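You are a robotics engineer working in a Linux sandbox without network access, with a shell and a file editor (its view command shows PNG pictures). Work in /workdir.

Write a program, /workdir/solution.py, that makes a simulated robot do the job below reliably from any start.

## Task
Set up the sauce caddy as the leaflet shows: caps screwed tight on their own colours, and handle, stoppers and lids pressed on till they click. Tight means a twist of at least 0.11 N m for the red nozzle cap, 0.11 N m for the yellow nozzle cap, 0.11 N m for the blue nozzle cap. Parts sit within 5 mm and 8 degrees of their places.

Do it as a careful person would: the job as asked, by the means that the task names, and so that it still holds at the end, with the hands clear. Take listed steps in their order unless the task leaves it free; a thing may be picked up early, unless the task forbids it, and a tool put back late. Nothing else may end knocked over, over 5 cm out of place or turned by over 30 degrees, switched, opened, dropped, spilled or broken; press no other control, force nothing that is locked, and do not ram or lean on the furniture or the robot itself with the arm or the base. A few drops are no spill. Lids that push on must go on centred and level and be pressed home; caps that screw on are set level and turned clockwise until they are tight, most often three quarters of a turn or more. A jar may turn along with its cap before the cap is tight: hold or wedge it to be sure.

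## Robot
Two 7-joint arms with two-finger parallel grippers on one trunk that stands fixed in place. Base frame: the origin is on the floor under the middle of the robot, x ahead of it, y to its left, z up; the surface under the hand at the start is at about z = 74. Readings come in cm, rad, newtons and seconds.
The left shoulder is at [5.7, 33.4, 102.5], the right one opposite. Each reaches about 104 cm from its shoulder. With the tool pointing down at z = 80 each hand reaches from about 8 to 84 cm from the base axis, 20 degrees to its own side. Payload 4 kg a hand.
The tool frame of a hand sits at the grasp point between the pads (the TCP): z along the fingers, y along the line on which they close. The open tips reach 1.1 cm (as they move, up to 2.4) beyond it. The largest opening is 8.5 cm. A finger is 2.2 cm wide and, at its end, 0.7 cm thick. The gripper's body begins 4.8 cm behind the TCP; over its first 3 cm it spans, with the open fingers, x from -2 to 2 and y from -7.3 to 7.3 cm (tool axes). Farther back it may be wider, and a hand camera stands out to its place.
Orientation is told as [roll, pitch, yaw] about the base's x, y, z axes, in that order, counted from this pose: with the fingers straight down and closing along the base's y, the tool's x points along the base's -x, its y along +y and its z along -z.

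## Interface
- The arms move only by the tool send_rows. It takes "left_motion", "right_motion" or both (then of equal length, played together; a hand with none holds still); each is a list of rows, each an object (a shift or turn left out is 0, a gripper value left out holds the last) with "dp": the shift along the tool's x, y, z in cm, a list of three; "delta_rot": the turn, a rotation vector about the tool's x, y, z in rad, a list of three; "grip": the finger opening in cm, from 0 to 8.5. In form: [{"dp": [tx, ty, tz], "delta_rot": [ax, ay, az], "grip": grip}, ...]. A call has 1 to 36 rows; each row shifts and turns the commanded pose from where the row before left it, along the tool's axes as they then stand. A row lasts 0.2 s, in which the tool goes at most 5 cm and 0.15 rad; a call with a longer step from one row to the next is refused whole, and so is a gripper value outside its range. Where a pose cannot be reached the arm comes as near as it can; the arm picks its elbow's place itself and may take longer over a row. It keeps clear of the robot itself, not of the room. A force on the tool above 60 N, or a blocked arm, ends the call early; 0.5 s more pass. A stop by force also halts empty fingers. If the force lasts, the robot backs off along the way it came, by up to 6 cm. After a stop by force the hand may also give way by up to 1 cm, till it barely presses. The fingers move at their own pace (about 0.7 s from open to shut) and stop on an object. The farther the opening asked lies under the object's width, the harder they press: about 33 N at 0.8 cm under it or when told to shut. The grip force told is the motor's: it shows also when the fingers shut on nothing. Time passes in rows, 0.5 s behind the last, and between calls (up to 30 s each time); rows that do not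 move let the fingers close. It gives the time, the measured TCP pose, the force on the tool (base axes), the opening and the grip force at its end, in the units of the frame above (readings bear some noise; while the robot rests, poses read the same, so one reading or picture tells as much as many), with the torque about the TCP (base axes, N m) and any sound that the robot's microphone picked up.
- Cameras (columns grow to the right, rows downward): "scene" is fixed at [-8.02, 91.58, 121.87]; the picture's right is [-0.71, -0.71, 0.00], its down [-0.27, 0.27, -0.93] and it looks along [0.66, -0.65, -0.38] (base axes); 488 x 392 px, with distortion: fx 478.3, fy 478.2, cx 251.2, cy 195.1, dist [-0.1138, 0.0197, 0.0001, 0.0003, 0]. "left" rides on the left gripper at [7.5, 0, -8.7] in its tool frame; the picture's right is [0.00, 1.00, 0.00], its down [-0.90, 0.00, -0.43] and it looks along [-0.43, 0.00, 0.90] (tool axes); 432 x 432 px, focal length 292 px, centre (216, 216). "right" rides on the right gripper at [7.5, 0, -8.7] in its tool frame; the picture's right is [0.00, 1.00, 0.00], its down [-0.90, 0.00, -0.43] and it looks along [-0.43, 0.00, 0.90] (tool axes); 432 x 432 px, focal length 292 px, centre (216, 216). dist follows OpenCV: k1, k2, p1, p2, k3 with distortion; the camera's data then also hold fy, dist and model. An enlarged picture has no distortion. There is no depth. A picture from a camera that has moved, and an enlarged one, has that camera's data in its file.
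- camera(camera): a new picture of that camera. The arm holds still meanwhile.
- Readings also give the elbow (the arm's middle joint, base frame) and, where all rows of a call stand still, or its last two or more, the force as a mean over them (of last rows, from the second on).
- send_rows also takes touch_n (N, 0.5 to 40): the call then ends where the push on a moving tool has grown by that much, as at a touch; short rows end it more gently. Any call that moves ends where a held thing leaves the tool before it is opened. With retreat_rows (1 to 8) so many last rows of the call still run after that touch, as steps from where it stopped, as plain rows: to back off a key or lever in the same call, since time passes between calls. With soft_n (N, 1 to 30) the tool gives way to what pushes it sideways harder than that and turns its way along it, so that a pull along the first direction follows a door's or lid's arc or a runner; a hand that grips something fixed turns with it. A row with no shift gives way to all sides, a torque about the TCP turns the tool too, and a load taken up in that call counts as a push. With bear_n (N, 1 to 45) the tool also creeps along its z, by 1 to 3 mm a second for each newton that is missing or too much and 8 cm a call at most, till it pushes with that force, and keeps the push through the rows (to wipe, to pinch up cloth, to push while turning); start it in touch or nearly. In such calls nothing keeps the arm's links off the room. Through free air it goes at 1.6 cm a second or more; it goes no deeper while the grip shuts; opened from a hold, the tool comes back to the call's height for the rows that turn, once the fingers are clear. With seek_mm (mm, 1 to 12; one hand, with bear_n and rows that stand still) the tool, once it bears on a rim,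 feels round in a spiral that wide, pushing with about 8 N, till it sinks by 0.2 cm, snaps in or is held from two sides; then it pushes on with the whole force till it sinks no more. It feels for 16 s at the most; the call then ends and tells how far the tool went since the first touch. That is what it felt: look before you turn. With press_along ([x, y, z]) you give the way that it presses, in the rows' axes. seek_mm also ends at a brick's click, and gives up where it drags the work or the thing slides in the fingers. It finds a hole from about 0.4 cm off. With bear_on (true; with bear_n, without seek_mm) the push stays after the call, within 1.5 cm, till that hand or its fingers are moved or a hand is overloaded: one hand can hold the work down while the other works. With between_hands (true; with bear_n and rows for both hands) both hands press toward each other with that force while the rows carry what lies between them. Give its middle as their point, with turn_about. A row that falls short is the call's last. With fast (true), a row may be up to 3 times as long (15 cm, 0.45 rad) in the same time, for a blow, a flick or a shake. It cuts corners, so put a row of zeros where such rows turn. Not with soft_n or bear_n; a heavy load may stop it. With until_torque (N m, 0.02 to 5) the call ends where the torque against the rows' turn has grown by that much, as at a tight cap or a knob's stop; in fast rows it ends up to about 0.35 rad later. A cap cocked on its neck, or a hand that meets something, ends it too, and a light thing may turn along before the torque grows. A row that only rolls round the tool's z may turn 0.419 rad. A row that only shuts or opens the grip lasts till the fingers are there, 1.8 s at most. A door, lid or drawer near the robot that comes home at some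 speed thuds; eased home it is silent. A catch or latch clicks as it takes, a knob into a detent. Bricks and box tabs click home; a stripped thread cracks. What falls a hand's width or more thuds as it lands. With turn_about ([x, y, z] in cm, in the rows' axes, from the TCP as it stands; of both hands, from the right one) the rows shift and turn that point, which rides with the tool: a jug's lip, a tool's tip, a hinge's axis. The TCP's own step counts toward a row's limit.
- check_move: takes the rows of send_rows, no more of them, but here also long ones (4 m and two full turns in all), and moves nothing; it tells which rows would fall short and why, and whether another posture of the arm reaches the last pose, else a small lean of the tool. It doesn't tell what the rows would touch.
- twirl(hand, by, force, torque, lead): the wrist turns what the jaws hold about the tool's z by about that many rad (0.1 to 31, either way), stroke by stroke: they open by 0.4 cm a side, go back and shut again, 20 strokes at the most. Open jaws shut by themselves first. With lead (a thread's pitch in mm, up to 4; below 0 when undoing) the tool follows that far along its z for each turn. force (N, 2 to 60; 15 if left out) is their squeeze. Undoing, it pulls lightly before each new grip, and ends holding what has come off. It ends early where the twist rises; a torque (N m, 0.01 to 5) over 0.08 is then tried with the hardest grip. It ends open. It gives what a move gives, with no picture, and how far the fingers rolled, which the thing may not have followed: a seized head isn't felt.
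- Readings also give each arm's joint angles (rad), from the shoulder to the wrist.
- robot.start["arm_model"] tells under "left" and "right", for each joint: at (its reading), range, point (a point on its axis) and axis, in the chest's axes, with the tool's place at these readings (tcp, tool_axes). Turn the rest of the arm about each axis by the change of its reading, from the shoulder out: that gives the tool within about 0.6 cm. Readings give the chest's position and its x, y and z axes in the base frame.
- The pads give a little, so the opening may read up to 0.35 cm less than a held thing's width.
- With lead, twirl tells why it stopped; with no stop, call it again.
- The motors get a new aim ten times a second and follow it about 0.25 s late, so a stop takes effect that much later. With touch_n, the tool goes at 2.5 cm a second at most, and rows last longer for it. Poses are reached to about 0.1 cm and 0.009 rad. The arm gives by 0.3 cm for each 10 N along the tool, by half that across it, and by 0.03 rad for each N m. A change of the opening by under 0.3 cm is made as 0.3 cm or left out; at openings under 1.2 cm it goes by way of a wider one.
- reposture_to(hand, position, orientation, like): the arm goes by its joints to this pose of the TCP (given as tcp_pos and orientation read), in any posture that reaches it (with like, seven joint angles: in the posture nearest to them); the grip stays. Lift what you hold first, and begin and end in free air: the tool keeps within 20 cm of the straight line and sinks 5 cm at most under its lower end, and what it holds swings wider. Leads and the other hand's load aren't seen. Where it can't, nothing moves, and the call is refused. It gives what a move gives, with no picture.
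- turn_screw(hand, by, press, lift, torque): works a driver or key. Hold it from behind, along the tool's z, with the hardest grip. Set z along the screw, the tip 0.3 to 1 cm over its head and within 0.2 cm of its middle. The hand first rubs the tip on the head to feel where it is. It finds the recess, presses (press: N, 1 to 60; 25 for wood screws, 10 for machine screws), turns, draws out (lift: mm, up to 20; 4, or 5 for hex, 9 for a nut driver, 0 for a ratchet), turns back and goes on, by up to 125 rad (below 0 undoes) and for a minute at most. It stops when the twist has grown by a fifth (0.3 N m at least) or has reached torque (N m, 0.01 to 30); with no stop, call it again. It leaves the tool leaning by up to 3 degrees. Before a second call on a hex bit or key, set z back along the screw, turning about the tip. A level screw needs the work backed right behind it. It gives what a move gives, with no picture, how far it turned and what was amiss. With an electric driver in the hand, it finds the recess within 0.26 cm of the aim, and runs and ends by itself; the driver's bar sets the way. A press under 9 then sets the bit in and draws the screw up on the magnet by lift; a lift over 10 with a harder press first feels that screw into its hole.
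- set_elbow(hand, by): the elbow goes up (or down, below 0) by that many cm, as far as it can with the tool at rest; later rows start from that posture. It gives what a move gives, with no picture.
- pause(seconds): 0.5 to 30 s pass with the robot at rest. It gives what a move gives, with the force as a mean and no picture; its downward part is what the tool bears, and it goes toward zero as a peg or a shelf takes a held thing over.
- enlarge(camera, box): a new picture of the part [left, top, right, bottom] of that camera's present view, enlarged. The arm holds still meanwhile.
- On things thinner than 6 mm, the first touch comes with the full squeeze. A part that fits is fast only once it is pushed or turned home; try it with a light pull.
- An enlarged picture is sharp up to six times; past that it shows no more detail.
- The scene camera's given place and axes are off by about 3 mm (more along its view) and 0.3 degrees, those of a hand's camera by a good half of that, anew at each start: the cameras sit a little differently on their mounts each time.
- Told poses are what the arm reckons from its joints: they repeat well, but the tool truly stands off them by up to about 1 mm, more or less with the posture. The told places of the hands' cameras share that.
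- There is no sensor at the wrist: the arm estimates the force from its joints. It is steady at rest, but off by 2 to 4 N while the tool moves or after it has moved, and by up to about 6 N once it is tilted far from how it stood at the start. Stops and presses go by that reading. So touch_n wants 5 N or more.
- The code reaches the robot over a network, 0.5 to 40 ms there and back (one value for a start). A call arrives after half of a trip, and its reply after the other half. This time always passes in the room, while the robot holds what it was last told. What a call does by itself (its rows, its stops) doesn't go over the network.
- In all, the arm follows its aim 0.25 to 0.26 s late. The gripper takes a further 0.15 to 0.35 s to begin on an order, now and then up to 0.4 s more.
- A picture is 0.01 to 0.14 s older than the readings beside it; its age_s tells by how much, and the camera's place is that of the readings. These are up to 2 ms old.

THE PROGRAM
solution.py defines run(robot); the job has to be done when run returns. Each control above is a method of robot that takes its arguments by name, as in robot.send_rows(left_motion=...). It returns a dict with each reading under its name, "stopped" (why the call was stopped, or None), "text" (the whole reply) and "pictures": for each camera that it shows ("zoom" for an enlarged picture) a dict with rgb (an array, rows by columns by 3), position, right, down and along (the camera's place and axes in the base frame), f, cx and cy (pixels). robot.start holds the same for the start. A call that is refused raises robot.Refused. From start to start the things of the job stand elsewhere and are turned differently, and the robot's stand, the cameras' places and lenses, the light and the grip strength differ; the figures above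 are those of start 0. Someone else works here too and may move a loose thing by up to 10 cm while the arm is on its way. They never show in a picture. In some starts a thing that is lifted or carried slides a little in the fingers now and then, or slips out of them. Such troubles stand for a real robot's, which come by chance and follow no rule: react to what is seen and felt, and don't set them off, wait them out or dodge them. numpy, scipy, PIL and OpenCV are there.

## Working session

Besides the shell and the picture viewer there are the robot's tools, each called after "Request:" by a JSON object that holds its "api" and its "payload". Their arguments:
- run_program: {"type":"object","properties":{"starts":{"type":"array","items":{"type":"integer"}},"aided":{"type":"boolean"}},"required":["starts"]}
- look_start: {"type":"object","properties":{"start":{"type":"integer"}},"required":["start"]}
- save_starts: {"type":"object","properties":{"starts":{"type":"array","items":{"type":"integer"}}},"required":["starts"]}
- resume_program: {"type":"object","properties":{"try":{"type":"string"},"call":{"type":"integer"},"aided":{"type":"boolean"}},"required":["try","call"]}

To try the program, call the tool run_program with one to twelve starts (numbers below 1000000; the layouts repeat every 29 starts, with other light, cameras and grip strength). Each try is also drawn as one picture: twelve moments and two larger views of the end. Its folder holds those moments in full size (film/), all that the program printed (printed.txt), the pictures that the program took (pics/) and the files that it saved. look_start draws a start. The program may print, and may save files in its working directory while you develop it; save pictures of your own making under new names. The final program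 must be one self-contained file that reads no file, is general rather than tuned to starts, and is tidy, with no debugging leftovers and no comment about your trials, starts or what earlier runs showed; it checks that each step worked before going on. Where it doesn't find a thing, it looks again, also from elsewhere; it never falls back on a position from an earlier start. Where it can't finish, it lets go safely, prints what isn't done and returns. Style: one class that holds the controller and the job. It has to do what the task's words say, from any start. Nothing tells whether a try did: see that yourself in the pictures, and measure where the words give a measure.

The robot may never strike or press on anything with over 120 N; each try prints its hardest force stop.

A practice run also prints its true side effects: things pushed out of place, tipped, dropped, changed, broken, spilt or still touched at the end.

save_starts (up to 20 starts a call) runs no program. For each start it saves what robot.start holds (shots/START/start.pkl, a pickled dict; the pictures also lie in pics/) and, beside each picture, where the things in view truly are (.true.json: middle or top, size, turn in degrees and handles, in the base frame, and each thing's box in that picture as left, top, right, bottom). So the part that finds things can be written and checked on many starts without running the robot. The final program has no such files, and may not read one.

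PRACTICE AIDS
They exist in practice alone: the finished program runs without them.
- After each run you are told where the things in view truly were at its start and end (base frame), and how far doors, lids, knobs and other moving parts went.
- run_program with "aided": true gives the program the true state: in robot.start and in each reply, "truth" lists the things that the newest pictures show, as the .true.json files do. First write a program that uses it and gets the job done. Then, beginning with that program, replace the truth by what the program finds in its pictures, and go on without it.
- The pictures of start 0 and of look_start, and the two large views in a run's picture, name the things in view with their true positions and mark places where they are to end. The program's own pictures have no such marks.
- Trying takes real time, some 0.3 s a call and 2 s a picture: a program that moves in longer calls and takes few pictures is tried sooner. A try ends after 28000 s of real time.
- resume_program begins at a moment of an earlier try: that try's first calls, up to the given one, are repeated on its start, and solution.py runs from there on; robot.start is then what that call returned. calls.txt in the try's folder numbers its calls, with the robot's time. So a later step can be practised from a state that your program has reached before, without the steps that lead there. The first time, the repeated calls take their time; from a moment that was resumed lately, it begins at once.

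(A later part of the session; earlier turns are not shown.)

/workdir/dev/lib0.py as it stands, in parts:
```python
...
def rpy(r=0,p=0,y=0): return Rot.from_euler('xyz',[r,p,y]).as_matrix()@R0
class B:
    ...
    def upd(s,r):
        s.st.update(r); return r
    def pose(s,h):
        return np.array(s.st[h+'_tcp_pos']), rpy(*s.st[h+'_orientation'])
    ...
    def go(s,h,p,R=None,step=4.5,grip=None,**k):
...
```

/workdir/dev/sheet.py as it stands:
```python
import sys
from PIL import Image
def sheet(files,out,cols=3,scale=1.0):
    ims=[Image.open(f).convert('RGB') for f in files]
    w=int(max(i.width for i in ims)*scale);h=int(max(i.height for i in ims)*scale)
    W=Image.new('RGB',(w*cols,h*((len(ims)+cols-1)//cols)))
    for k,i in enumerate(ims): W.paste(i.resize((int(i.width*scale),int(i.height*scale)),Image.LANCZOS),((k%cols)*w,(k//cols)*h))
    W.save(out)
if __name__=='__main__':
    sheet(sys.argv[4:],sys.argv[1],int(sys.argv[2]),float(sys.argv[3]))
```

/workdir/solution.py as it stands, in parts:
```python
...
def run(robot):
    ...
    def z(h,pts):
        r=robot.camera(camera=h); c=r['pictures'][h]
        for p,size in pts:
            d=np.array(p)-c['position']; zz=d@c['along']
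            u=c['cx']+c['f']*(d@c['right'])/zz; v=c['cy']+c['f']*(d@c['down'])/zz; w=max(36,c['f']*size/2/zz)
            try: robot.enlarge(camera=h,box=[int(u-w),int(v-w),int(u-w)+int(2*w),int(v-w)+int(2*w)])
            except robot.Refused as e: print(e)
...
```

Request:
{"api": "run_program", "payload": {"starts": [0]}}

```text
start 0: the program ran to its end; ended at 30 s after 43 calls; force stops 0; side effects: none; picture: runs/004_start0/film.png
truly, at the start (base frame, cm): short orange divider middle [73.5, -6.3, 76.8], turned -78.0 degrees; short orange divider middle [76.5, -21.0, 76.8], turned -78.0 degrees; chilli sauce bottle middle [56.2, 42.6, 80.7], turned 176.0 degrees; peanut sauce bottle middle [58.0, 61.0, 76.5], turned 12.0 degrees; sweet soy sauce bottle middle [52.5, 23.3, 80.7], turned -32.0 degrees; green topping jar middle [52.4, -8.6, 78.2], turned -112.0 degrees; pink topping jar middle [64.5, -17.3, 78.2], turned -157.0 degrees; steel pepper shaker middle [66.9, -27.0, 79.2], turned 90.0 degrees; black carrying handle middle [69.6, -14.7, 81.0], turned -78.0 degrees; red nozzle cap middle [40.1, 10.8, 76.6], turned -121.0 degrees; red tip stopper middle [50.1, 4.9, 75.8], turned -8.0 degrees; yellow nozzle cap middle [43.7, 18.1, 76.9], turned 10.0 degrees; yellow tip stopper middle [50.0, 49.7, 75.8], turned 8.0 degrees; blue nozzle cap middle [43.5, 33.6, 76.9], turned 74.0 degrees; blue tip stopper middle [65.0, 41.9, 75.8], turned -81.0 degrees; green jar lid middle [54.9, -34.4, 75.4], turned -40.0 degrees
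truly, at the end (base frame, cm): short orange divider middle [73.5, -6.3, 76.8], turned -78.0 degrees; short orange divider middle [76.5, -21.0, 76.8], turned -78.0 degrees; chilli sauce bottle middle [56.2, 42.6, 80.7], turned 176.0 degrees; peanut sauce bottle middle [58.0, 61.0, 76.5], turned 12.0 degrees; sweet soy sauce bottle middle [52.5, 23.3, 80.7], turned -32.0 degrees; green topping jar middle [52.4, -8.6, 78.2], turned -112.0 degrees; pink topping jar middle [64.5, -17.3, 78.2], turned -157.0 degrees; steel pepper shaker middle [66.9, -27.0, 79.2], turned 90.0 degrees; black carrying handle middle [69.6, -14.7, 81.0], turned -78.0 degrees; red nozzle cap middle [40.1, 10.8, 76.6], turned -121.0 degrees; red tip stopper middle [50.1, 4.9, 75.8], turned -8.0 degrees; yellow nozzle cap middle [43.7, 18.1, 76.9], turned 10.0 degrees; yellow tip stopper middle [50.0, 49.7, 75.8], turned 8.0 degrees; blue nozzle cap middle [43.5, 33.6, 76.9], turned 74.0 degrees; blue tip stopper middle [65.0, 41.9, 75.8], turned -81.0 degrees; green jar lid middle [54.9, -34.4, 75.4], turned -40.0 degrees
go right [ 43 -30 108] err [ 0.    0.09 -0.05] [0. 0. 0.] None t 2.1 q [-0.422, 0.192, -0.614, 1.574, 0.113, 1.412, 2.941] F [-0.2, 0.0, 0.0] []
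go left [40.46 36.87 91.29] err [ 1.24 -1.66  1.68] [-0.021  0.114 -0.047] None t 4.8 q [-0.988, 0.415, -1.501, 2.531, 1.641, 0.822, 1.063] F [-0.6, -1.1, 0.1] []
go left [35.58 34.29 85.06] err [6.04 0.91 7.74] [ 0.026 -0.049  0.379] None t 5.6 q [-0.991, 0.417, -1.499, 2.529, 1.632, 0.819, 1.082] F [1.1, -2.0, -0.8] []
-66 is not a number from 0 to 432
go left [ 48  35 106] err [ 0.01 -0.03  0.02] [-0.002  0.002 -0.002] None t 8.0 q [-0.84, 0.787, -1.642, 1.466, 0.789, 1.695, 2.435] F [-1.1, -0.3, 0.9] []
go left [55.32 60.43 89.47] err [0.02 0.13 0.01] [-0.001 -0.004  0.005] None t 10.3 q [-1.033, 1.152, -1.407, 1.244, 1.119, 1.566, 2.754] F [0.7, -0.5, -0.5] []
go left [ 48  45 106] err [-0.09 -0.1   0.04] [ 0.004 -0.003  0.002] None t 12.1 q [-1.026, 0.829, -1.66, 1.422, 0.846, 1.735, 2.646] F [2.4, -1.2, 0.4] []
go right [39.7  -8.6  87.37] err [-0.03 -0.07 -0.02] [ 0.    -0.002  0.004] None t 15.7 q [0.668, 0.525, -0.545, 2.382, 1.698, 0.916, 0.485] F [-0.6, 1.5, -0.7] []
go right [ 43 -30 108] err [-0.08  0.04  0.15] [ 0.004 -0.003 -0.003] None t 19.1 q [-0.869, 0.435, -1.398, 1.564, 0.428, 1.499, 2.597] F [-0.7, 0.4, -0.4] []
go right [ 45.94 -31.    87.87] err [-0.01 -0.02  0.56] [-0.002  0.034  0.   ] None t 22.4 q [-0.836, 0.878, -1.503, 2.524, 1.916, 1.103, 1.211] F [2.4, 0.6, -1.3] []
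go right [ 43 -30 108] err [-0.18  0.04 -0.06] [-0.002 -0.008  0.002] None t 24.8 q [-0.876, 0.607, -1.642, 1.576, 0.613, 1.602, 2.389] F [-0.9, -1.0, 0.2] []
go right [ 66.37 -23.74  93.5 ] err [-3.83 -1.22  2.41] [-0.029  0.047 -0.171] None t 28.1 q [-0.464, 1.468, -2.162, 1.389, 1.573, 1.881, 3.058] F [0.6, 0.0, -1.2] []
go right [ 43 -30 108] err [ 0.05 -0.05  0.02] [-0.    -0.002 -0.002] None t 30.1 q [-0.805, 0.799, -1.845, 1.562, 0.784, 1.772, 2.185] F [-0.9, -0.5, 0.1] []
```

```bash
cd /workdir; ls runs/004_start0/pics | grep png | tr '\n' ' '; python3 - <<'EOF'
import sys,glob
from PIL import Image, ImageDraw
f=sorted(glob.glob('runs/004_start0/pics/*zoom.png'))
W=Image.new('RGB',(432*5,432*4))
for k,x in enumerate(f):
    im=Image.open(x).rotate(180); ImageDraw.Draw(im).text((3,3),x[-12:],fill='yellow')
    W.paste(im,((k%5)*432,(k//5)*432))
W.save('/tmp/a.png')
EOF
```

```text
000_left.png 000_right.png 000_scene.png 003_left.png 004_left.png 005_zoom.png 006_zoom.png 007_zoom.png 010_left.png 011_left.png 012_zoom.png 015_left.png 016_left.png 017_zoom.png 021_right.png 022_right.png 023_zoom.png 024_zoom.png 025_zoom.png 026_zoom.png 027_zoom.png 031_right.png 032_right.png 033_zoom.png 034_zoom.png 035_zoom.png 036_zoom.png 040_right.png 041_right.png 042_zoom.png 043_zoom.png 044_zoom.png 045_zoom.png 
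```

View /tmp/a.png

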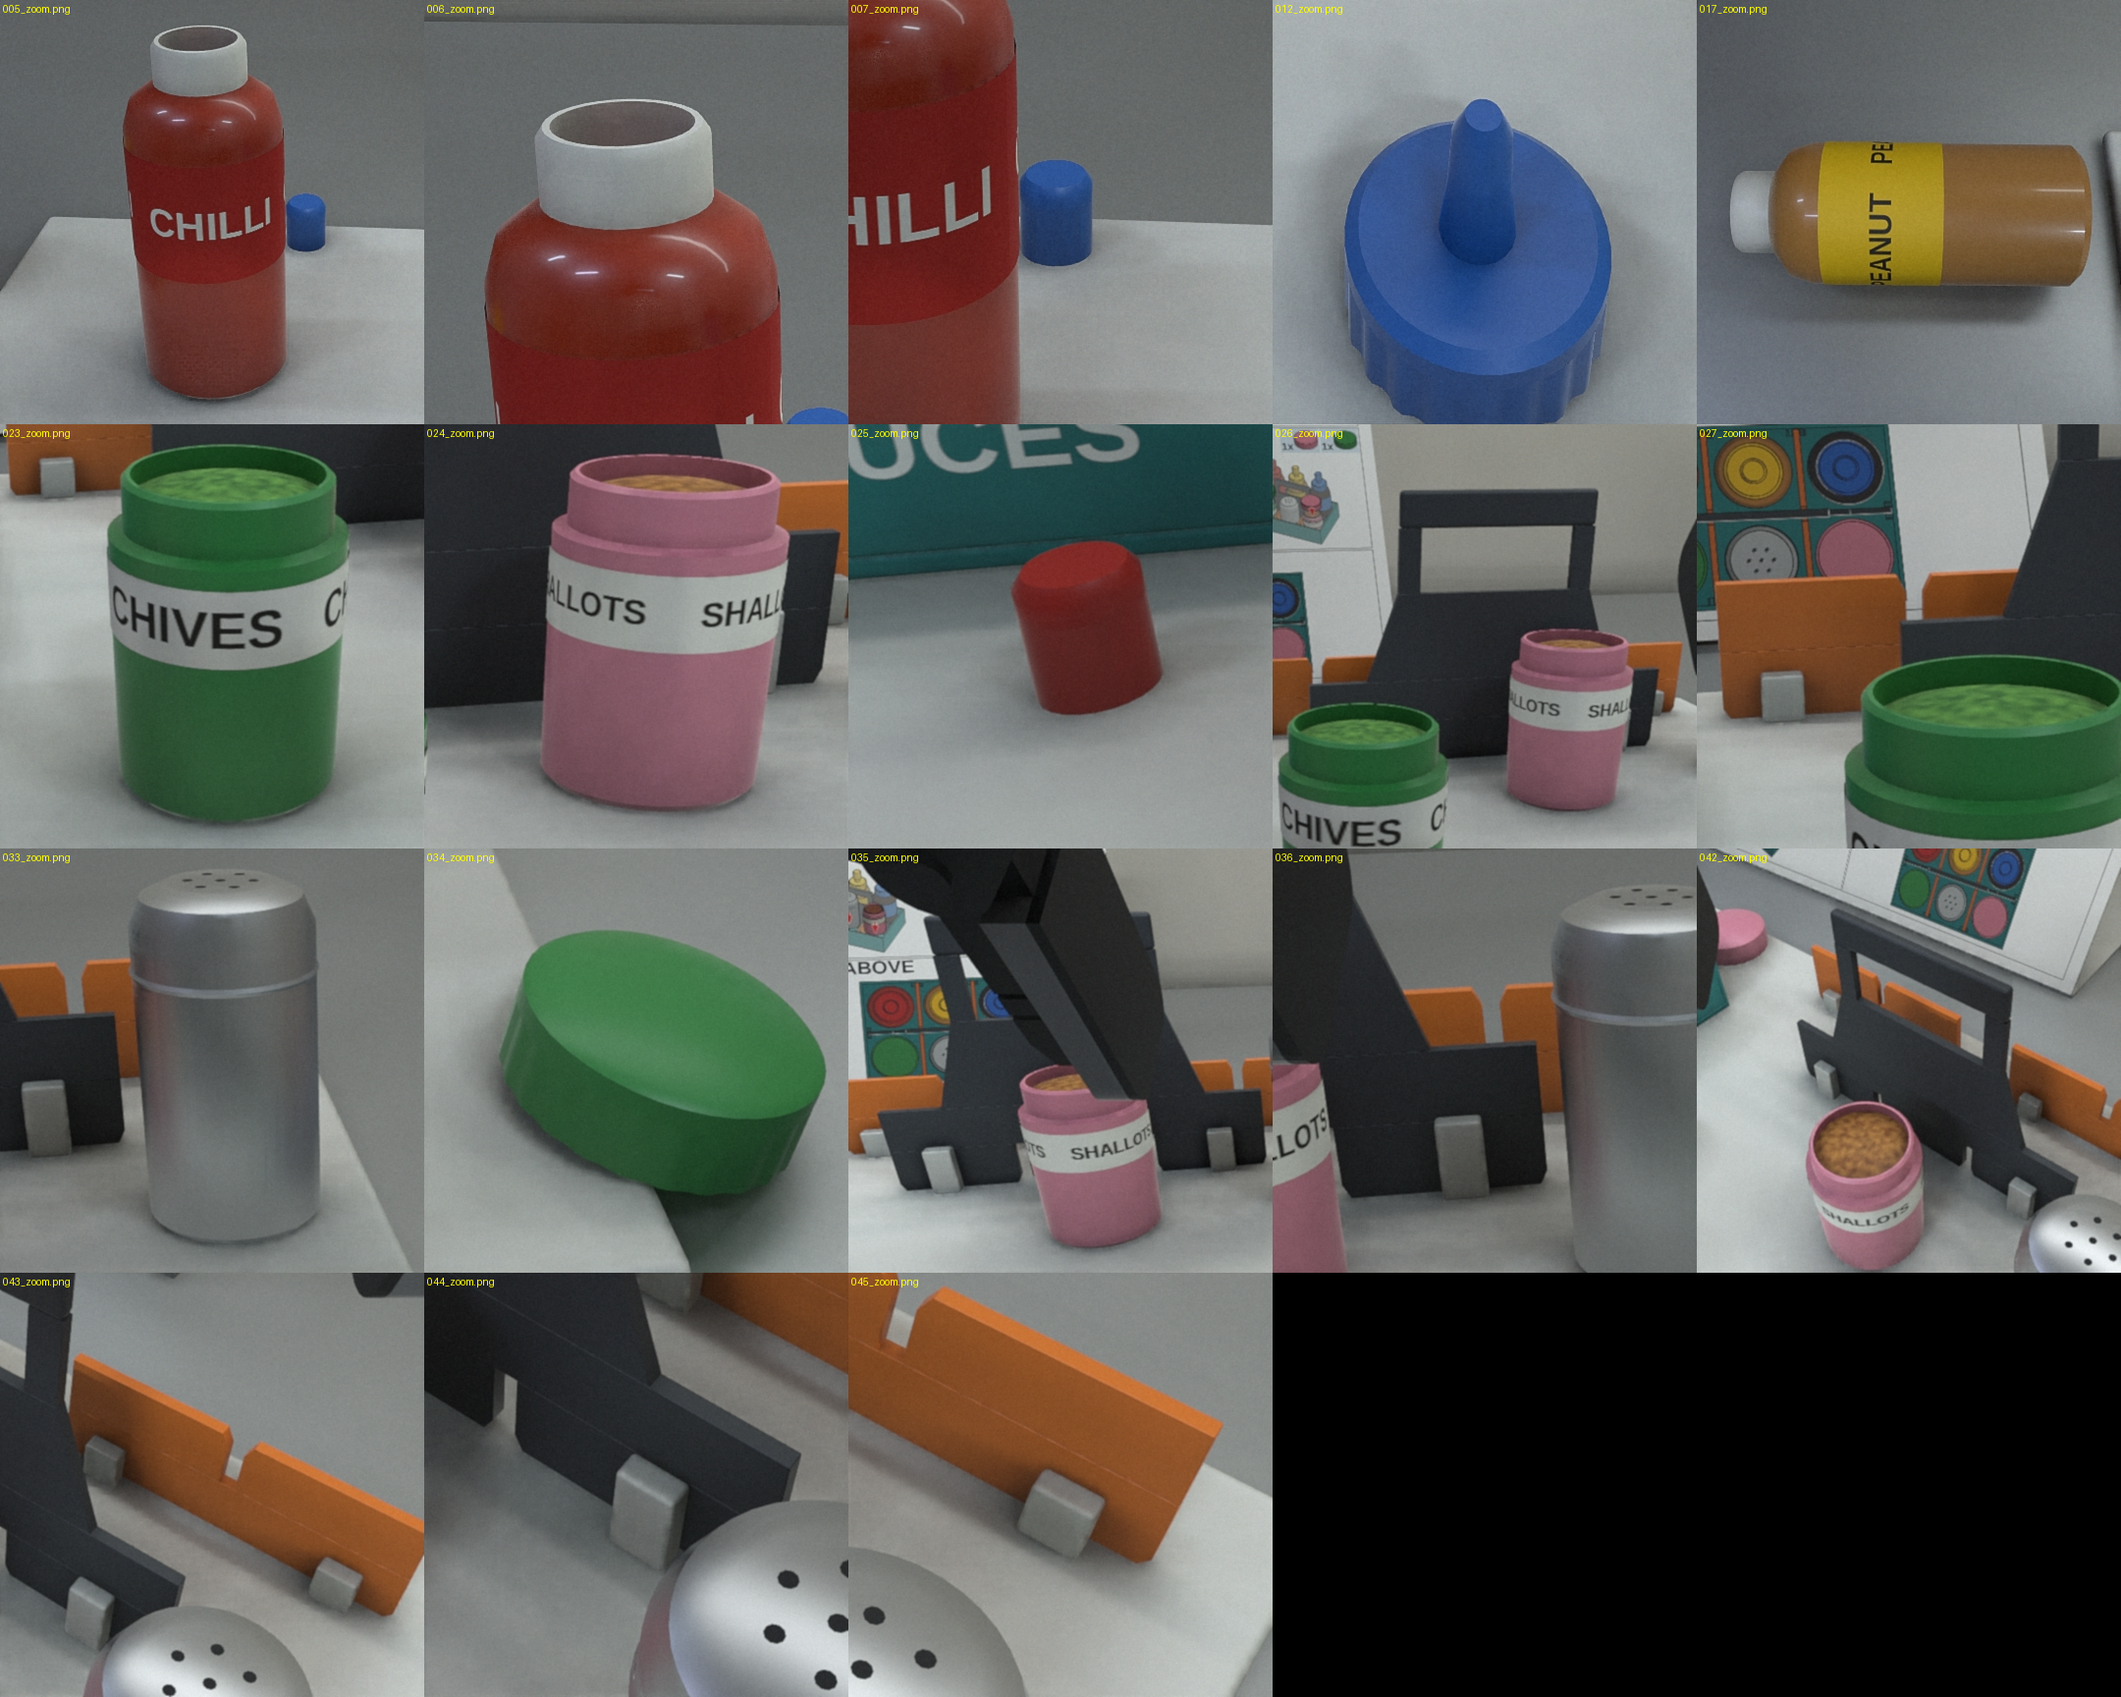

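```bash
cd /workdir; cat > dev/vis0.py <<'EOF'
import numpy as np, json, cv2
from PIL import Image
def load(p):
    c=json.load(open(p[:-4]+'.json')); c={k:(np.array(v) if isinstance(v,list) else v) for k,v in c.items()}
    c['rgb']=np.array(Image.open(p).convert('RGB')); return c
def proj(c,P):
    d=np.asarray(P,float)-c['position']; z=d@c['along']
    return np.stack([c['cx']+c['f']*(d@c['right'])/z, c['cy']+c['f']*(d@c['down'])/z],-1)
def rect(c,o,ex,ey,xr,yr,s=60,grid=1):
    xs=np.arange(xr[0],xr[1],1/s); ys=np.arange(yr[1],yr[0],-1/s)
    P=np.array(o)+xs[None,:,None]*np.array(ex)+ys[:,None,None]*np.array(ey)
    uv=proj(c,P).astype(np.float32)-0.5
    im=cv2.remap(c['rgb'],uv[...,0],uv[...,1],cv2.INTER_CUBIC)
    im=(255*(im/255.)**0.7).astype(np.uint8)
    ov=im.copy()
    for x in np.arange(np.ceil(xr[0]),xr[1],grid):
        u=int(round((x-xr[0])*s)); cv2.line(ov,(u,0),(u,im.shape[0]),(255,255,0),1); cv2.putText(im,f'{x:g}',(u+2,12),0,.4,(255,255,0))
    for y in np.arange(np.ceil(yr[0]),yr[1],grid):
        v=int(round((yr[1]-y)*s)); cv2.line(ov,(0,v),(im.shape[1],v),(255,255,0),1); cv2.putText(im,f'{y:g}',(2,v-2),0,.4,(255,255,0))
    return (0.7*im+0.3*ov).astype(np.uint8)
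def cat(ims,axis=1):
    m=max(i.shape[1-axis] for i in ims)
    return np.concatenate([np.pad(i,((0,m-i.shape[0]),(0,0),(0,0)) if axis==1 else ((0,0),(0,m-i.shape[1]),(0,0))) for i in ims],axis)
EOF
python3 - <<'EOF'
import sys; sys.path.insert(0,'dev')
from vis0 import *
import collections
S=collections.defaultdict(set)
for s in range(20):
    for c in ('scene','left','right'):
        for t in json.load(open(f'shots/{s}/pics/000_{c}.true.json'))['things']: S[t['name']].add(tuple(t['size']))
print(dict(S))
a=np.radians(-78); ex=[np.cos(a),np.sin(a),0]; n=np.array([-np.sin(a),np.cos(a),0])
D='runs/004_start0/pics/'
ims=[rect(load(D+'026_zoom.png'),np.array([69.6,-14.7,74.8])-.3*n,ex,[0,0,1],(-9.5,9.5),(-1,13),50),
rect(load('runs/003_start0/pics/021_zoom.png'),np.array([69.6,-14.7,74.8])-.3*n,ex,[0,0,1],(-9.5,9.5),(-1,13),50)]
ims2=[rect(load(D+'043_zoom.png'),np.array([76.5,-21,74.8])-.2*n,ex,[0,0,1],(-6.5,6.5),(-1,5),75),rect(load(D+'044_zoom.png'),np.array([69.6,-14.7,74.8])-.3*n,ex,[0,0,1],(1,10),(-1,5),100)]
Image.fromarray(cat([cat(ims),cat(ims2)],0)).save('/tmp/a.png')
a=np.radians(-78); 
ims=[]
for z in (74.8+4.5,75.1):
  ims.append(rect(load('runs/003_start0/pics/012_left.png'),[58.5,9.5,z],ex,n,(-10,10),(-7,7),48))
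Image.fromarray(cat(ims)).save('/tmp/b.png')
EOF
```

```text
{'short orange divider': {(11.4, 0.4, 4.0)}, 'chilli sauce bottle': {(5.0, 5.0, 11.9)}, 'peanut sauce bottle': {(5.0, 5.0, 11.9)}, 'sweet soy sauce bottle': {(5.0, 5.0, 11.9)}, 'green topping jar': {(4.9, 4.9, 6.8)}, 'pink topping jar': {(4.9, 4.9, 6.8)}, 'steel pepper shaker': {(4.6, 4.6, 8.8)}, 'black carrying handle': {(17.4, 0.6, 12.4)}, 'red nozzle cap': {(3.8, 3.8, 4.2)}, 'red tip stopper': {(1.7, 1.7, 2.0)}, 'yellow nozzle cap': {(3.8, 3.8, 4.2)}, 'yellow tip stopper': {(1.7, 1.7, 2.0)}, 'blue nozzle cap': {(3.8, 3.8, 4.2)}, 'blue tip stopper': {(1.7, 1.7, 2.0)}, 'green jar lid': {(5.1, 5.1, 1.6)}}
```

View /tmp/a.png

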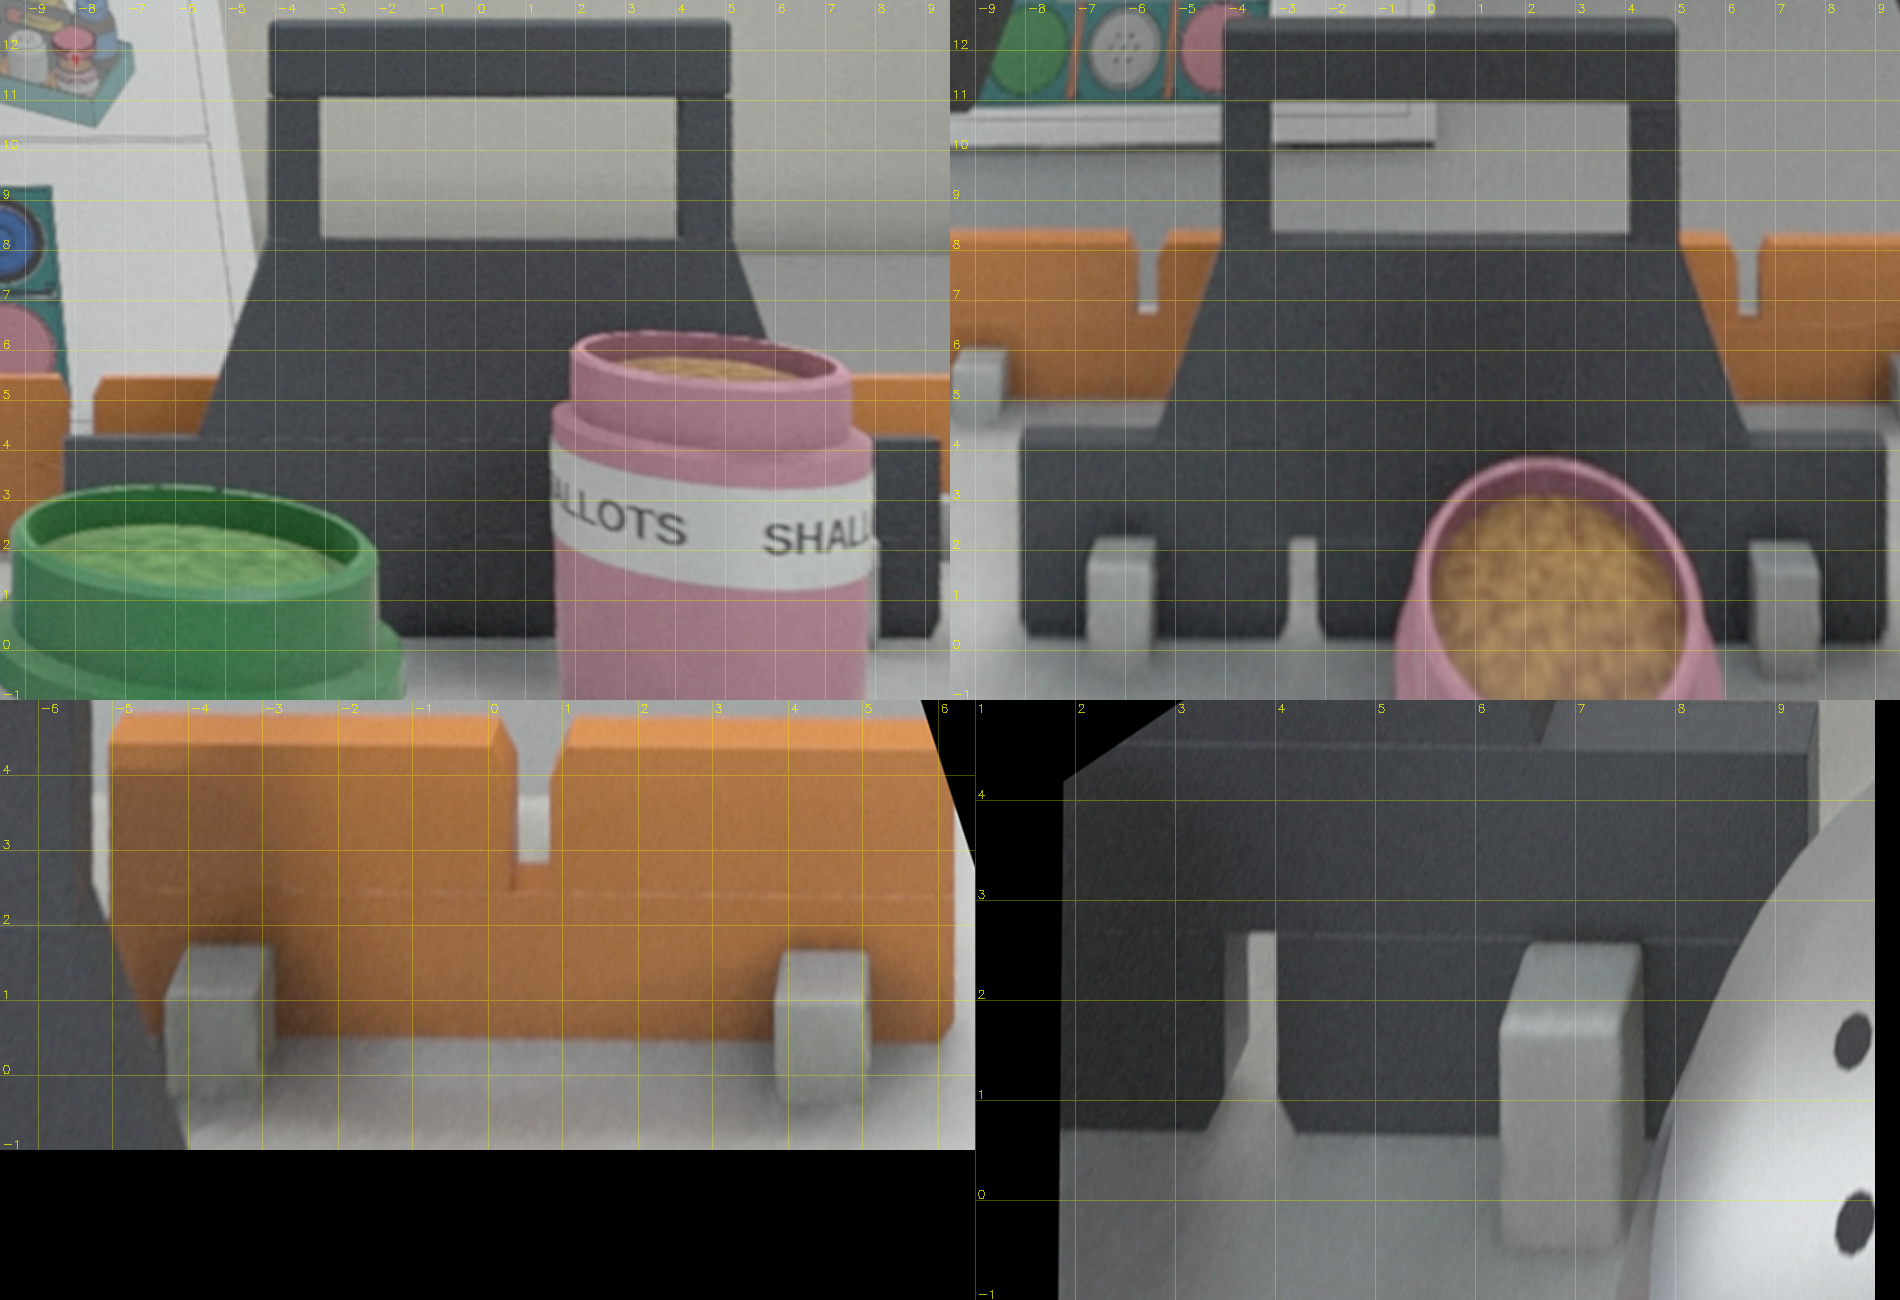

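```bash
cd /workdir; cat > solution.py <<'EOF'
import sys; sys.path.insert(0,'/workdir/dev')
from lib0 import *
def run(robot):
    b=B(robot)
    T=np.array([58.5,9.5,77])
    def view(h,yaw,pitch=0,dist=22,off=(0,0,0)):
        R=rpy(0,np.radians(pitch),np.radians(yaw))
        along=R@np.array([-.30,0,.954])
        c=T+off-along*dist
        b.go(h,c-R@np.array([7.5,0,-8.7]),R)
        r0=b.pose(h)
        r=b.upd(robot.pause(seconds=0.5)); print('  creep',b.pose(h)[0]-r0[0], r[h+'_orientation'])
        r=robot.camera(camera=h)
    b.go('right',[40,-35,106])
    for y in (12,100,190,100,-20): view('left',y,dist=28)
    view('left',12,-25,28); robot.enlarge(camera='left',box=[108,108,324,324])
    b.go('left',[45,38,106],rpy(0,0,0))
    for y in (12,100,190,100,50): view('right',y,dist=28)
    view('right',12,-25,28)
    # look at the left gripper with the right camera
    b.go('left',[50,25,100],rpy(0,0,np.pi/2),grip=3.8)
    b.go('right',[48,-2,103],rpy(0,np.radians(-50),np.pi/2))
    robot.camera(camera='right'); robot.enlarge(camera='right',box=[126,126,306,306])
    b.go('left',[50,25,100],rpy(0,0,0),grip=3.8)
    robot.camera(camera='right'); robot.enlarge(camera='right',box=[126,126,306,306])
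    b.go('right',[40,-35,106],rpy())
    # push test on the tray's left end wall from inside
    a=np.radians(12); ey=np.array([-np.sin(a),np.cos(a),0]); ex=np.array([np.cos(a),np.sin(a),0])
    p=T+4*ey-3*ex
    b.go('left',[p[0],p[1],100],rpy(0,0,a),grip=0)
    b.go('left',[p[0],p[1],82],rpy(0,0,a))
    r=b.go('left',[p[0],p[1],76.5],rpy(0,0,a),step=0.3,touch_n=6); print(r['text'])
    b.go('left',[p[0],p[1],80.3],rpy(0,0,a))
    robot.camera(camera='left'); robot.camera(camera='scene')
    p=T-1*ey-3*ex
    b.go('left',[p[0],p[1],80.3],rpy(0,0,a))
    p=T-1*ey-6.5*ex
    r=b.go('left',[p[0],p[1],80.3],rpy(0,0,a),step=0.3,touch_n=10); print(r['text'])
    p=T+4*ey-3*ex
    b.go('left',[p[0],p[1],80.3],rpy(0,0,a))
    robot.camera(camera='left'); robot.camera(camera='scene')
EOF
```

```text
(no output)
```

Request:
{"api": "run_program", "payload": {"starts": [0]}}

```text
start 0: the program ran to its end; ended at 66 s after 58 calls; force stops 0; side effects: none; picture: runs/005_start0/film.png
truly, at the start (base frame, cm): short orange divider middle [73.5, -6.3, 76.8], turned -78.0 degrees; short orange divider middle [76.5, -21.0, 76.8], turned -78.0 degrees; chilli sauce bottle middle [56.2, 42.6, 80.7], turned 176.0 degrees; peanut sauce bottle middle [58.0, 61.0, 76.5], turned 12.0 degrees; sweet soy sauce bottle middle [52.5, 23.3, 80.7], turned -32.0 degrees; green topping jar middle [52.4, -8.6, 78.2], turned -112.0 degrees; pink topping jar middle [64.5, -17.3, 78.2], turned -157.0 degrees; steel pepper shaker middle [66.9, -27.0, 79.2], turned 90.0 degrees; black carrying handle middle [69.6, -14.7, 81.0], turned -78.0 degrees; red nozzle cap middle [40.1, 10.8, 76.6], turned -121.0 degrees; red tip stopper middle [50.1, 4.9, 75.8], turned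 -8.0 degrees; yellow nozzle cap middle [43.7, 18.1, 76.9], turned 10.0 degrees; yellow tip stopper middle [50.0, 49.7, 75.8], turned 8.0 degrees; blue nozzle cap middle [43.5, 33.6, 76.9], turned 74.0 degrees; blue tip stopper middle [65.0, 41.9, 75.8], turned -81.0 degrees; green jar lid middle [54.9, -34.4, 75.4], turned -40.0 degrees
truly, at the end (base frame, cm): short orange divider middle [73.5, -6.3, 76.8], turned -78.0 degrees; short orange divider middle [76.5, -21.0, 76.8], turned -78.0 degrees; chilli sauce bottle middle [56.2, 42.6, 80.7], turned 176.0 degrees; peanut sauce bottle middle [58.0, 61.0, 76.5], turned 12.0 degrees; sweet soy sauce bottle middle [52.5, 23.3, 80.7], turned -32.0 degrees; green topping jar middle [52.4, -8.6, 78.2], turned -112.0 degrees; pink topping jar middle [64.5, -17.3, 78.2], turned -157.0 degrees; steel pepper shaker middle [66.9, -27.0, 79.2], turned 90.0 degrees; black carrying handle middle [69.6, -14.7, 81.0], turned -78.0 degrees; red nozzle cap middle [40.1, 10.8, 76.6], turned -121.0 degrees; red tip stopper middle [50.1, 4.9, 75.8], turned -8.0 degrees; yellow nozzle cap middle [43.7, 18.1, 76.9], turned 10.0 degrees; yellow tip stopper middle [50.0, 49.7, 75.8], turned 8.0 degrees; blue nozzle cap middle [43.5, 33.6, 76.9], turned 74.0 degrees; blue tip stopper middle [65.0, 41.9, 75.8], turned -81.0 degrees; green jar lid middle [54.9, -34.4, 75.4], turned -40.0 degrees
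s was asked; the commanded pose now lies on the row's line, as far along as the tool got t 60.9 q [-0.072, 1.023, -0.862, 1.527, 0.869, 1.005, 1.894] F [0.6, 1.0, 3.4] []
time_s: 60.9
left_tcp_pos: [54.79, 12.8, 77.56]
left_orientation: [-0.005, 0.0, 0.21]
left_force: [0.6, 1.0, 3.4]
left_torque: [-0.25, 0.23, 0.16]
left_gripper_width: 0.0
left_finger_force: 23.8
left_joint angles: [-0.072, 1.023, -0.862, 1.527, 0.869, 1.005, 1.894]
left_elbow: [41.49, 36.31, 124.81]
right_tcp_pos: [39.96, -34.95, 106.07]
right_orientation: [-0.002, 0.003, 0.0]
right_force: [-0.7, -0.4, -1.0]
right_torque: [0.12, 0.05, -0.05]
right_gripper_width: 8.53
right_finger_force: 0.0
right_joint angles: [-0.981, 0.862, -1.955, 1.698, 0.799, 1.775, 2.199]
right_elbow: [22.38, -60.0, 130.3]
left joints allow a turn about the tool's z of: [1.396, -6.283]
chest position: [0.0, -0.02, 102.48]
chest axes: [[1.0, 0.0, 0.0], [0.0, 1.0, 0.0], [0.0, 0.0, 1.0]]
stopped in row 18 (left hand): the force on the tool changed by as much as was asked; the commanded pose now lies on the row's line, as far along as the tool got
go left [54.73 12.79 80.3 ] err [0.04 0.09 0.08] [0.    0.    0.002] None t 61.6 q [-0.08, 0.981, -0.888, 1.511, 0.833, 1.058, 1.916] F [0.9, -0.8, 0.4] []
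go left [55.77  7.9  80.3 ] err [-0.06 -0.1  -0.12] [0.003 0.003 0.003] None t 62.5 q [0.04, 1.026, -0.871, 1.384, 0.819, 1.114, 1.895] F [1.8, -2.0, 0.2] []
go left [52.35  7.17 80.3 ] err [0.05 0.1  0.04] [ 0.002  0.    -0.006] None t 65.5 q [0.044, 0.981, -0.873, 1.496, 0.819, 1.059, 1.826] F [1.1, 0.0, 1.2] []
time_s: 65.5
left_tcp_pos: [52.4, 7.27, 80.34]
left_orientation: [0.002, 0.0, 0.203]
left_force: [1.1, 0.0, 1.2]
left_torque: [0.16, -0.04, -0.07]
left_gripper_width: 0.0
left_finger_force: 24.0
left_joint angles: [0.044, 0.981, -0.873, 1.496, 0.819, 1.059, 1.826]
left_elbow: [40.69, 32.2, 126.29]
right_tcp_pos: [39.96, -34.95, 106.07]
right_orientation: [-0.002, 0.003, 0.0]
right_force: [-0.5, -0.9, -1.0]
right_torque: [0.15, 0.08, -0.07]
right_gripper_width: 8.53
right_finger_force: 0.1
right_joint angles: [-0.981, 0.862, -1.955, 1.698, 0.799, 1.775, 2.199]
right_elbow: [22.38, -60.0, 130.3]
left joints allow a turn about the tool's z of: [1.396, -6.283]
chest position: [0.0, -0.02, 102.48]
chest axes: [[1.0, 0.0, 0.0], [0.0, 1.0, 0.0], [0.0, 0.0, 1.0]]
go left [54.73 12.79 80.3 ] err [-0.02 -0.02  0.03] [-0.007 -0.004 -0.001] None t 66.4 q [-0.08, 0.974, -0.878, 1.518, 0.824, 1.04, 1.925] F [-0.3, 0.3, 1.1] []
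```

```bash
cd /workdir; grep -E '^go|creep' runs/005_start0/printed.txt | cut -c1-200 | head -34; ls runs/005_start0/pics | grep png | tr '\n' ' '; python3 dev/sheet.py /tmp/a.png 4 1 $(ls runs/005_start0/pics/*.png | tail -8)
```

```text
go right [ 40 -35 106] err [ 0.06 -0.01 -0.04] [0.002 0.    0.002] None t 1.9 q [-0.845, 0.162, -0.904, 1.703, 0.131, 1.339, 3.06] F [-0.2, 0.7, -1.0] []
go left [57.62  9.31 95.01] err [-0.03 -0.05  0.06] [ 0.005 -0.001 -0.001] None t 3.5 q [-0.021, 0.927, -1.1, 1.15, 0.801, 1.489, 2.0] F [0.7, 0.4, -0.7] []
  creep [-0.02  0.04 -0.08] [0.0, -0.004, 0.206]
go left [58.66  8.61 95.01] err [-0.01 -0.06 -0.03] [0.001 0.005 0.004] None t 7.2 q [0.101, 0.84, -0.763, 1.089, 0.545, 1.407, 0.623] F [0.8, 0.0, 0.8] []
  creep [0.02 0.05 0.  ] [0.005, -0.002, 1.745]
go left [59.39  9.66 95.01] err [-0.02  0.04 -0.02] [-0.004 -0.001  0.007] None t 11.2 q [0.218, 0.761, -0.407, 1.098, 0.281, 1.332, -0.77] F [0.5, -0.3, -1.4] []
  creep [ 0.    0.   -0.01] [0.004, 0.0, -2.964]
go left [58.66  8.61 95.01] err [-0.04 -0.01 -0.  ] [-0.001 -0.003  0.002] None t 15.1 q [0.101, 0.829, -0.75, 1.103, 0.538, 1.389, 0.627] F [0.1, 0.2, -1.0] []
  creep [ 0.03  0.   -0.01] [-0.002, 0.002, 1.751]
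go left [57.65  9.81 95.01] err [ 0.01  0.   -0.06] [ 0.003  0.001 -0.007] None t 19.9 q [-0.054, 0.962, -1.185, 1.157, 0.866, 1.522, 2.536] F [0.7, -0.4, -0.5] []
  creep [ 0.   -0.03  0.  ] [0.002, 0.002, -0.354]
go left [50.26  7.75 92.94] err [0.03 0.01 0.06] [-0.002 -0.     0.001] None t 22.8 q [0.148, 0.59, -0.864, 1.794, 1.045, 1.004, 1.426] F [1.2, 0.0, 0.4] []
  creep [0. 0. 0.] [-0.002, -0.435, 0.21]
go left [ 45  38 106] err [ 0.   -0.13  0.05] [-0.002 -0.003  0.002] None t 26.0 q [-0.991, 0.508, -1.356, 1.557, 0.497, 1.475, 2.756] F [1.4, -1.3, -0.2] []
go right [57.62  9.31 95.01] err [ 0.05 -0.06 -0.  ] [-0.001 -0.003 -0.003] None t 29.1 q [0.531, 1.061, -0.703, 0.545, 0.606, 1.641, 2.475] F [-0.8, -1.9, 0.0] []
  creep [-0.04  0.02  0.04] [-0.002, -0.003, 0.206]
go right [58.66  8.61 95.01] err [-0.52  0.32 -0.01] [ 0.     0.002 -0.818] None t 32.8 q [0.464, 1.265, -1.663, 0.511, 1.496, 1.881, 3.065] F [-0.7, -0.3, -0.8] []
  creep [-0.01  0.01  0.04] [0.002, 0.0, 0.927]
go right [59.39  9.66 95.01] err [-1.24 -0.82 -0.1 ] [ 1.00e-03  4.00e-03 -2.38e+00] None t 34.5 q [0.463, 1.285, -1.745, 0.522, 1.573, 1.902, 3.067] F [-1.0, -0.1, 0.5] []
  creep [0.02 0.01 0.05] [0.002, -0.002, 0.936]
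go right [58.66  8.61 95.01] err [-0.6   0.22 -0.03] [ 0.004  0.001 -0.801] None t 36.3 q [0.463, 1.3, -1.819, 0.538, 1.641, 1.925, 3.065] F [-0.5, -0.7, 0.1] []
  creep [-0.01  0.02 -0.02] [0.002, -0.004, 0.944]
go right [57.92  8.81 95.01] err [ 0.05 -0.05  0.02] [ 0.003  0.    -0.002] None t 38.1 q [0.457, 1.286, -1.759, 0.541, 1.58, 1.908, 2.99] F [-0.9, -1.4, 0.2] []
  creep [-0.02  0.01  0.01] [0.002, -0.002, 0.872]
go right [50.26  7.75 92.94] err [-0.01 -0.02 -0.04] [-0.001 -0.006  0.002] None t 41.2 q [0.237, 0.986, -1.325, 1.541, 1.417, 1.347, 1.613] F [-0.8, 0.1, -0.9] []
  creep [ 0.    0.01 -0.03] [-0.003, -0.439, 0.213]
go left [ 50  25 100] err [-0.07 -0.02  0.05] [ 0.003  0.002 -0.002] None t 45.2 q [-0.33, 0.482, -0.784, 1.531, 0.351, 1.278, 1.072] F [-1.2, -0.1, 0.2] []
go right [ 48  -2 103] err [ 0.17  0.66 -0.78] [-0.025  0.022 -0.101] None t 48.3 q [-0.243, 1.672, -2.424, 1.803, 1.515, 1.576, 3.063] F [-0.6, 1.4, -1.2] []
go left [ 50  25 100] err [ 0.05  0.   -0.07] [-0.007  0.002 -0.002] None t 51.3 q [-0.517, 0.653, -1.201, 1.524, 0.607, 1.384, 2.417] F [0.8, -0.8, -0.5] []
go right [ 40 -35 106] err [-0.04  0.02  0.08] [-0.002  0.004 -0.004] None t 54.4 q [-0.983, 0.86, -1.953, 1.698, 0.799, 1.775, 2.199] F [-0.6, 1.2, 0.2] []
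go left [ 54.73  12.79 100.  ] err [-0.07 -0.08 -0.09] [0.01  0.002 0.002] None t 55.5 q [-0.091, 0.766, -1.035, 1.222, 0.646, 1.494, 2.075] F [0.9, -1.3, 1.8] []
go left [54.73 12.79 82.  ] err [ 0.08 -0.19  0.07] [-0.005 -0.001  0.001] None t 56.8 q [-0.087, 0.962, -0.915, 1.494, 0.817, 1.093, 1.929] F [-0.1, -0.7, 1.0] []
go left [54.73 12.79 76.5 ] err [0.06 0.01 1.06] [-0.005 -0.001  0.001] stopped in row 18 (left hand): the force on the tool changed by as much as was asked; the commanded pose now lies on the row's l
go left [54.73 12.79 80.3 ] err [0.04 0.09 0.08] [0.    0.    0.002] None t 61.6 q [-0.08, 0.981, -0.888, 1.511, 0.833, 1.058, 1.916] F [0.9, -0.8, 0.4] []
000_left.png 000_right.png 000_scene.png 004_left.png 008_left.png 011_left.png 015_left.png 019_left.png 022_left.png 023_zoom.png 028_right.png 032_right.png 035_right.png 038_right.png 042_right.png 045_right.png 049_right.png 050_zoom.png 053_right.png 054_zoom.png 061_left.png 062_scene.png 066_left.png 067_scene.png 
```

View /tmp/a.png

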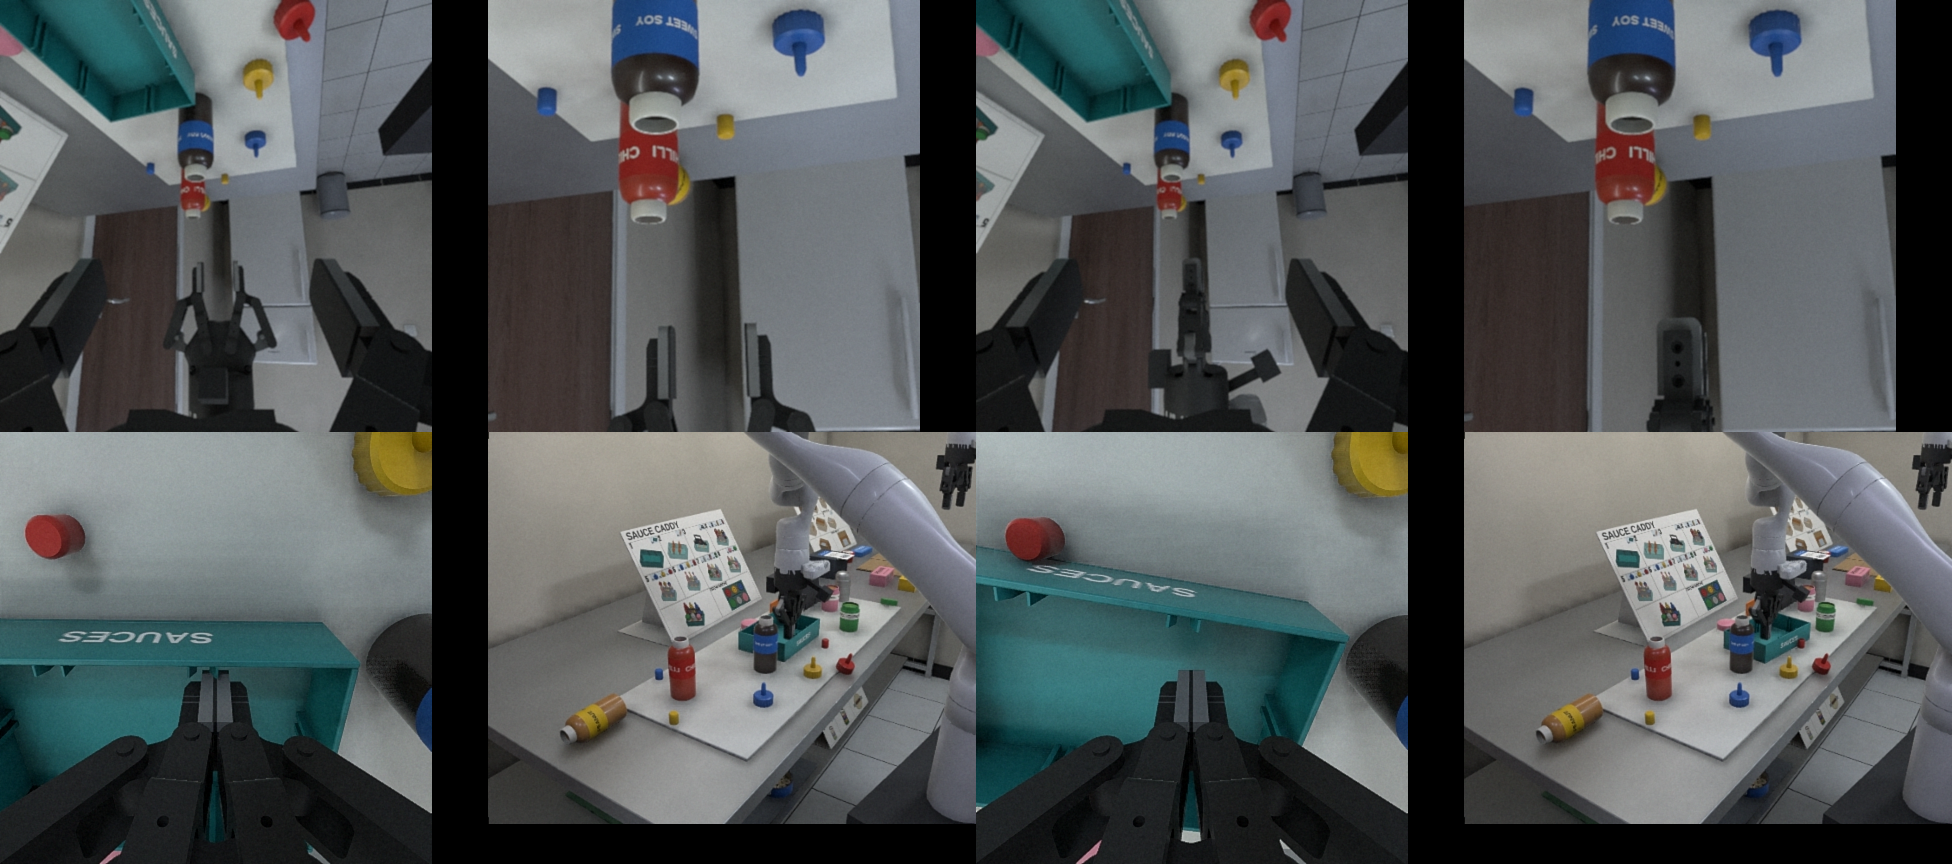

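```bash
cd /workdir; python3 - <<'EOF'
import sys; sys.path.insert(0,'dev')
from vis0 import *
D='runs/005_start0/pics/'
ims=[rect(load(D+'049_right.png'),[49.93,24.98,100.05],[1,0,0],[0,0,1],(-8,8),(-4,20),36),
rect(load(D+'053_right.png'),[50.05,25,99.93],[1,0,0],[0,0,1],(-11,8),(-4,20),36),
rect(load(D+'050_zoom.png'),[49.93,24.98,100.05],[1,0,0],[0,0,1],(-5,5),(-3,4),60)]
Image.fromarray(cat(ims)).save('/tmp/a.png')
a=np.radians(-78); ex=[np.cos(a),np.sin(a),0]; n=np.array([-np.sin(a),np.cos(a),0])
ims=[]
for f,z in (('runs/003_start0/pics/013_zoom.png',79.1),(D+'023_zoom.png',79.1)):
  ims.append(rect(load(f),[58.5,9.5,z],ex,n,(-10,10),(-7,7),48))
Image.fromarray(cat(ims)).save('/tmp/b.png')
EOF
```

```text
(no output)
```

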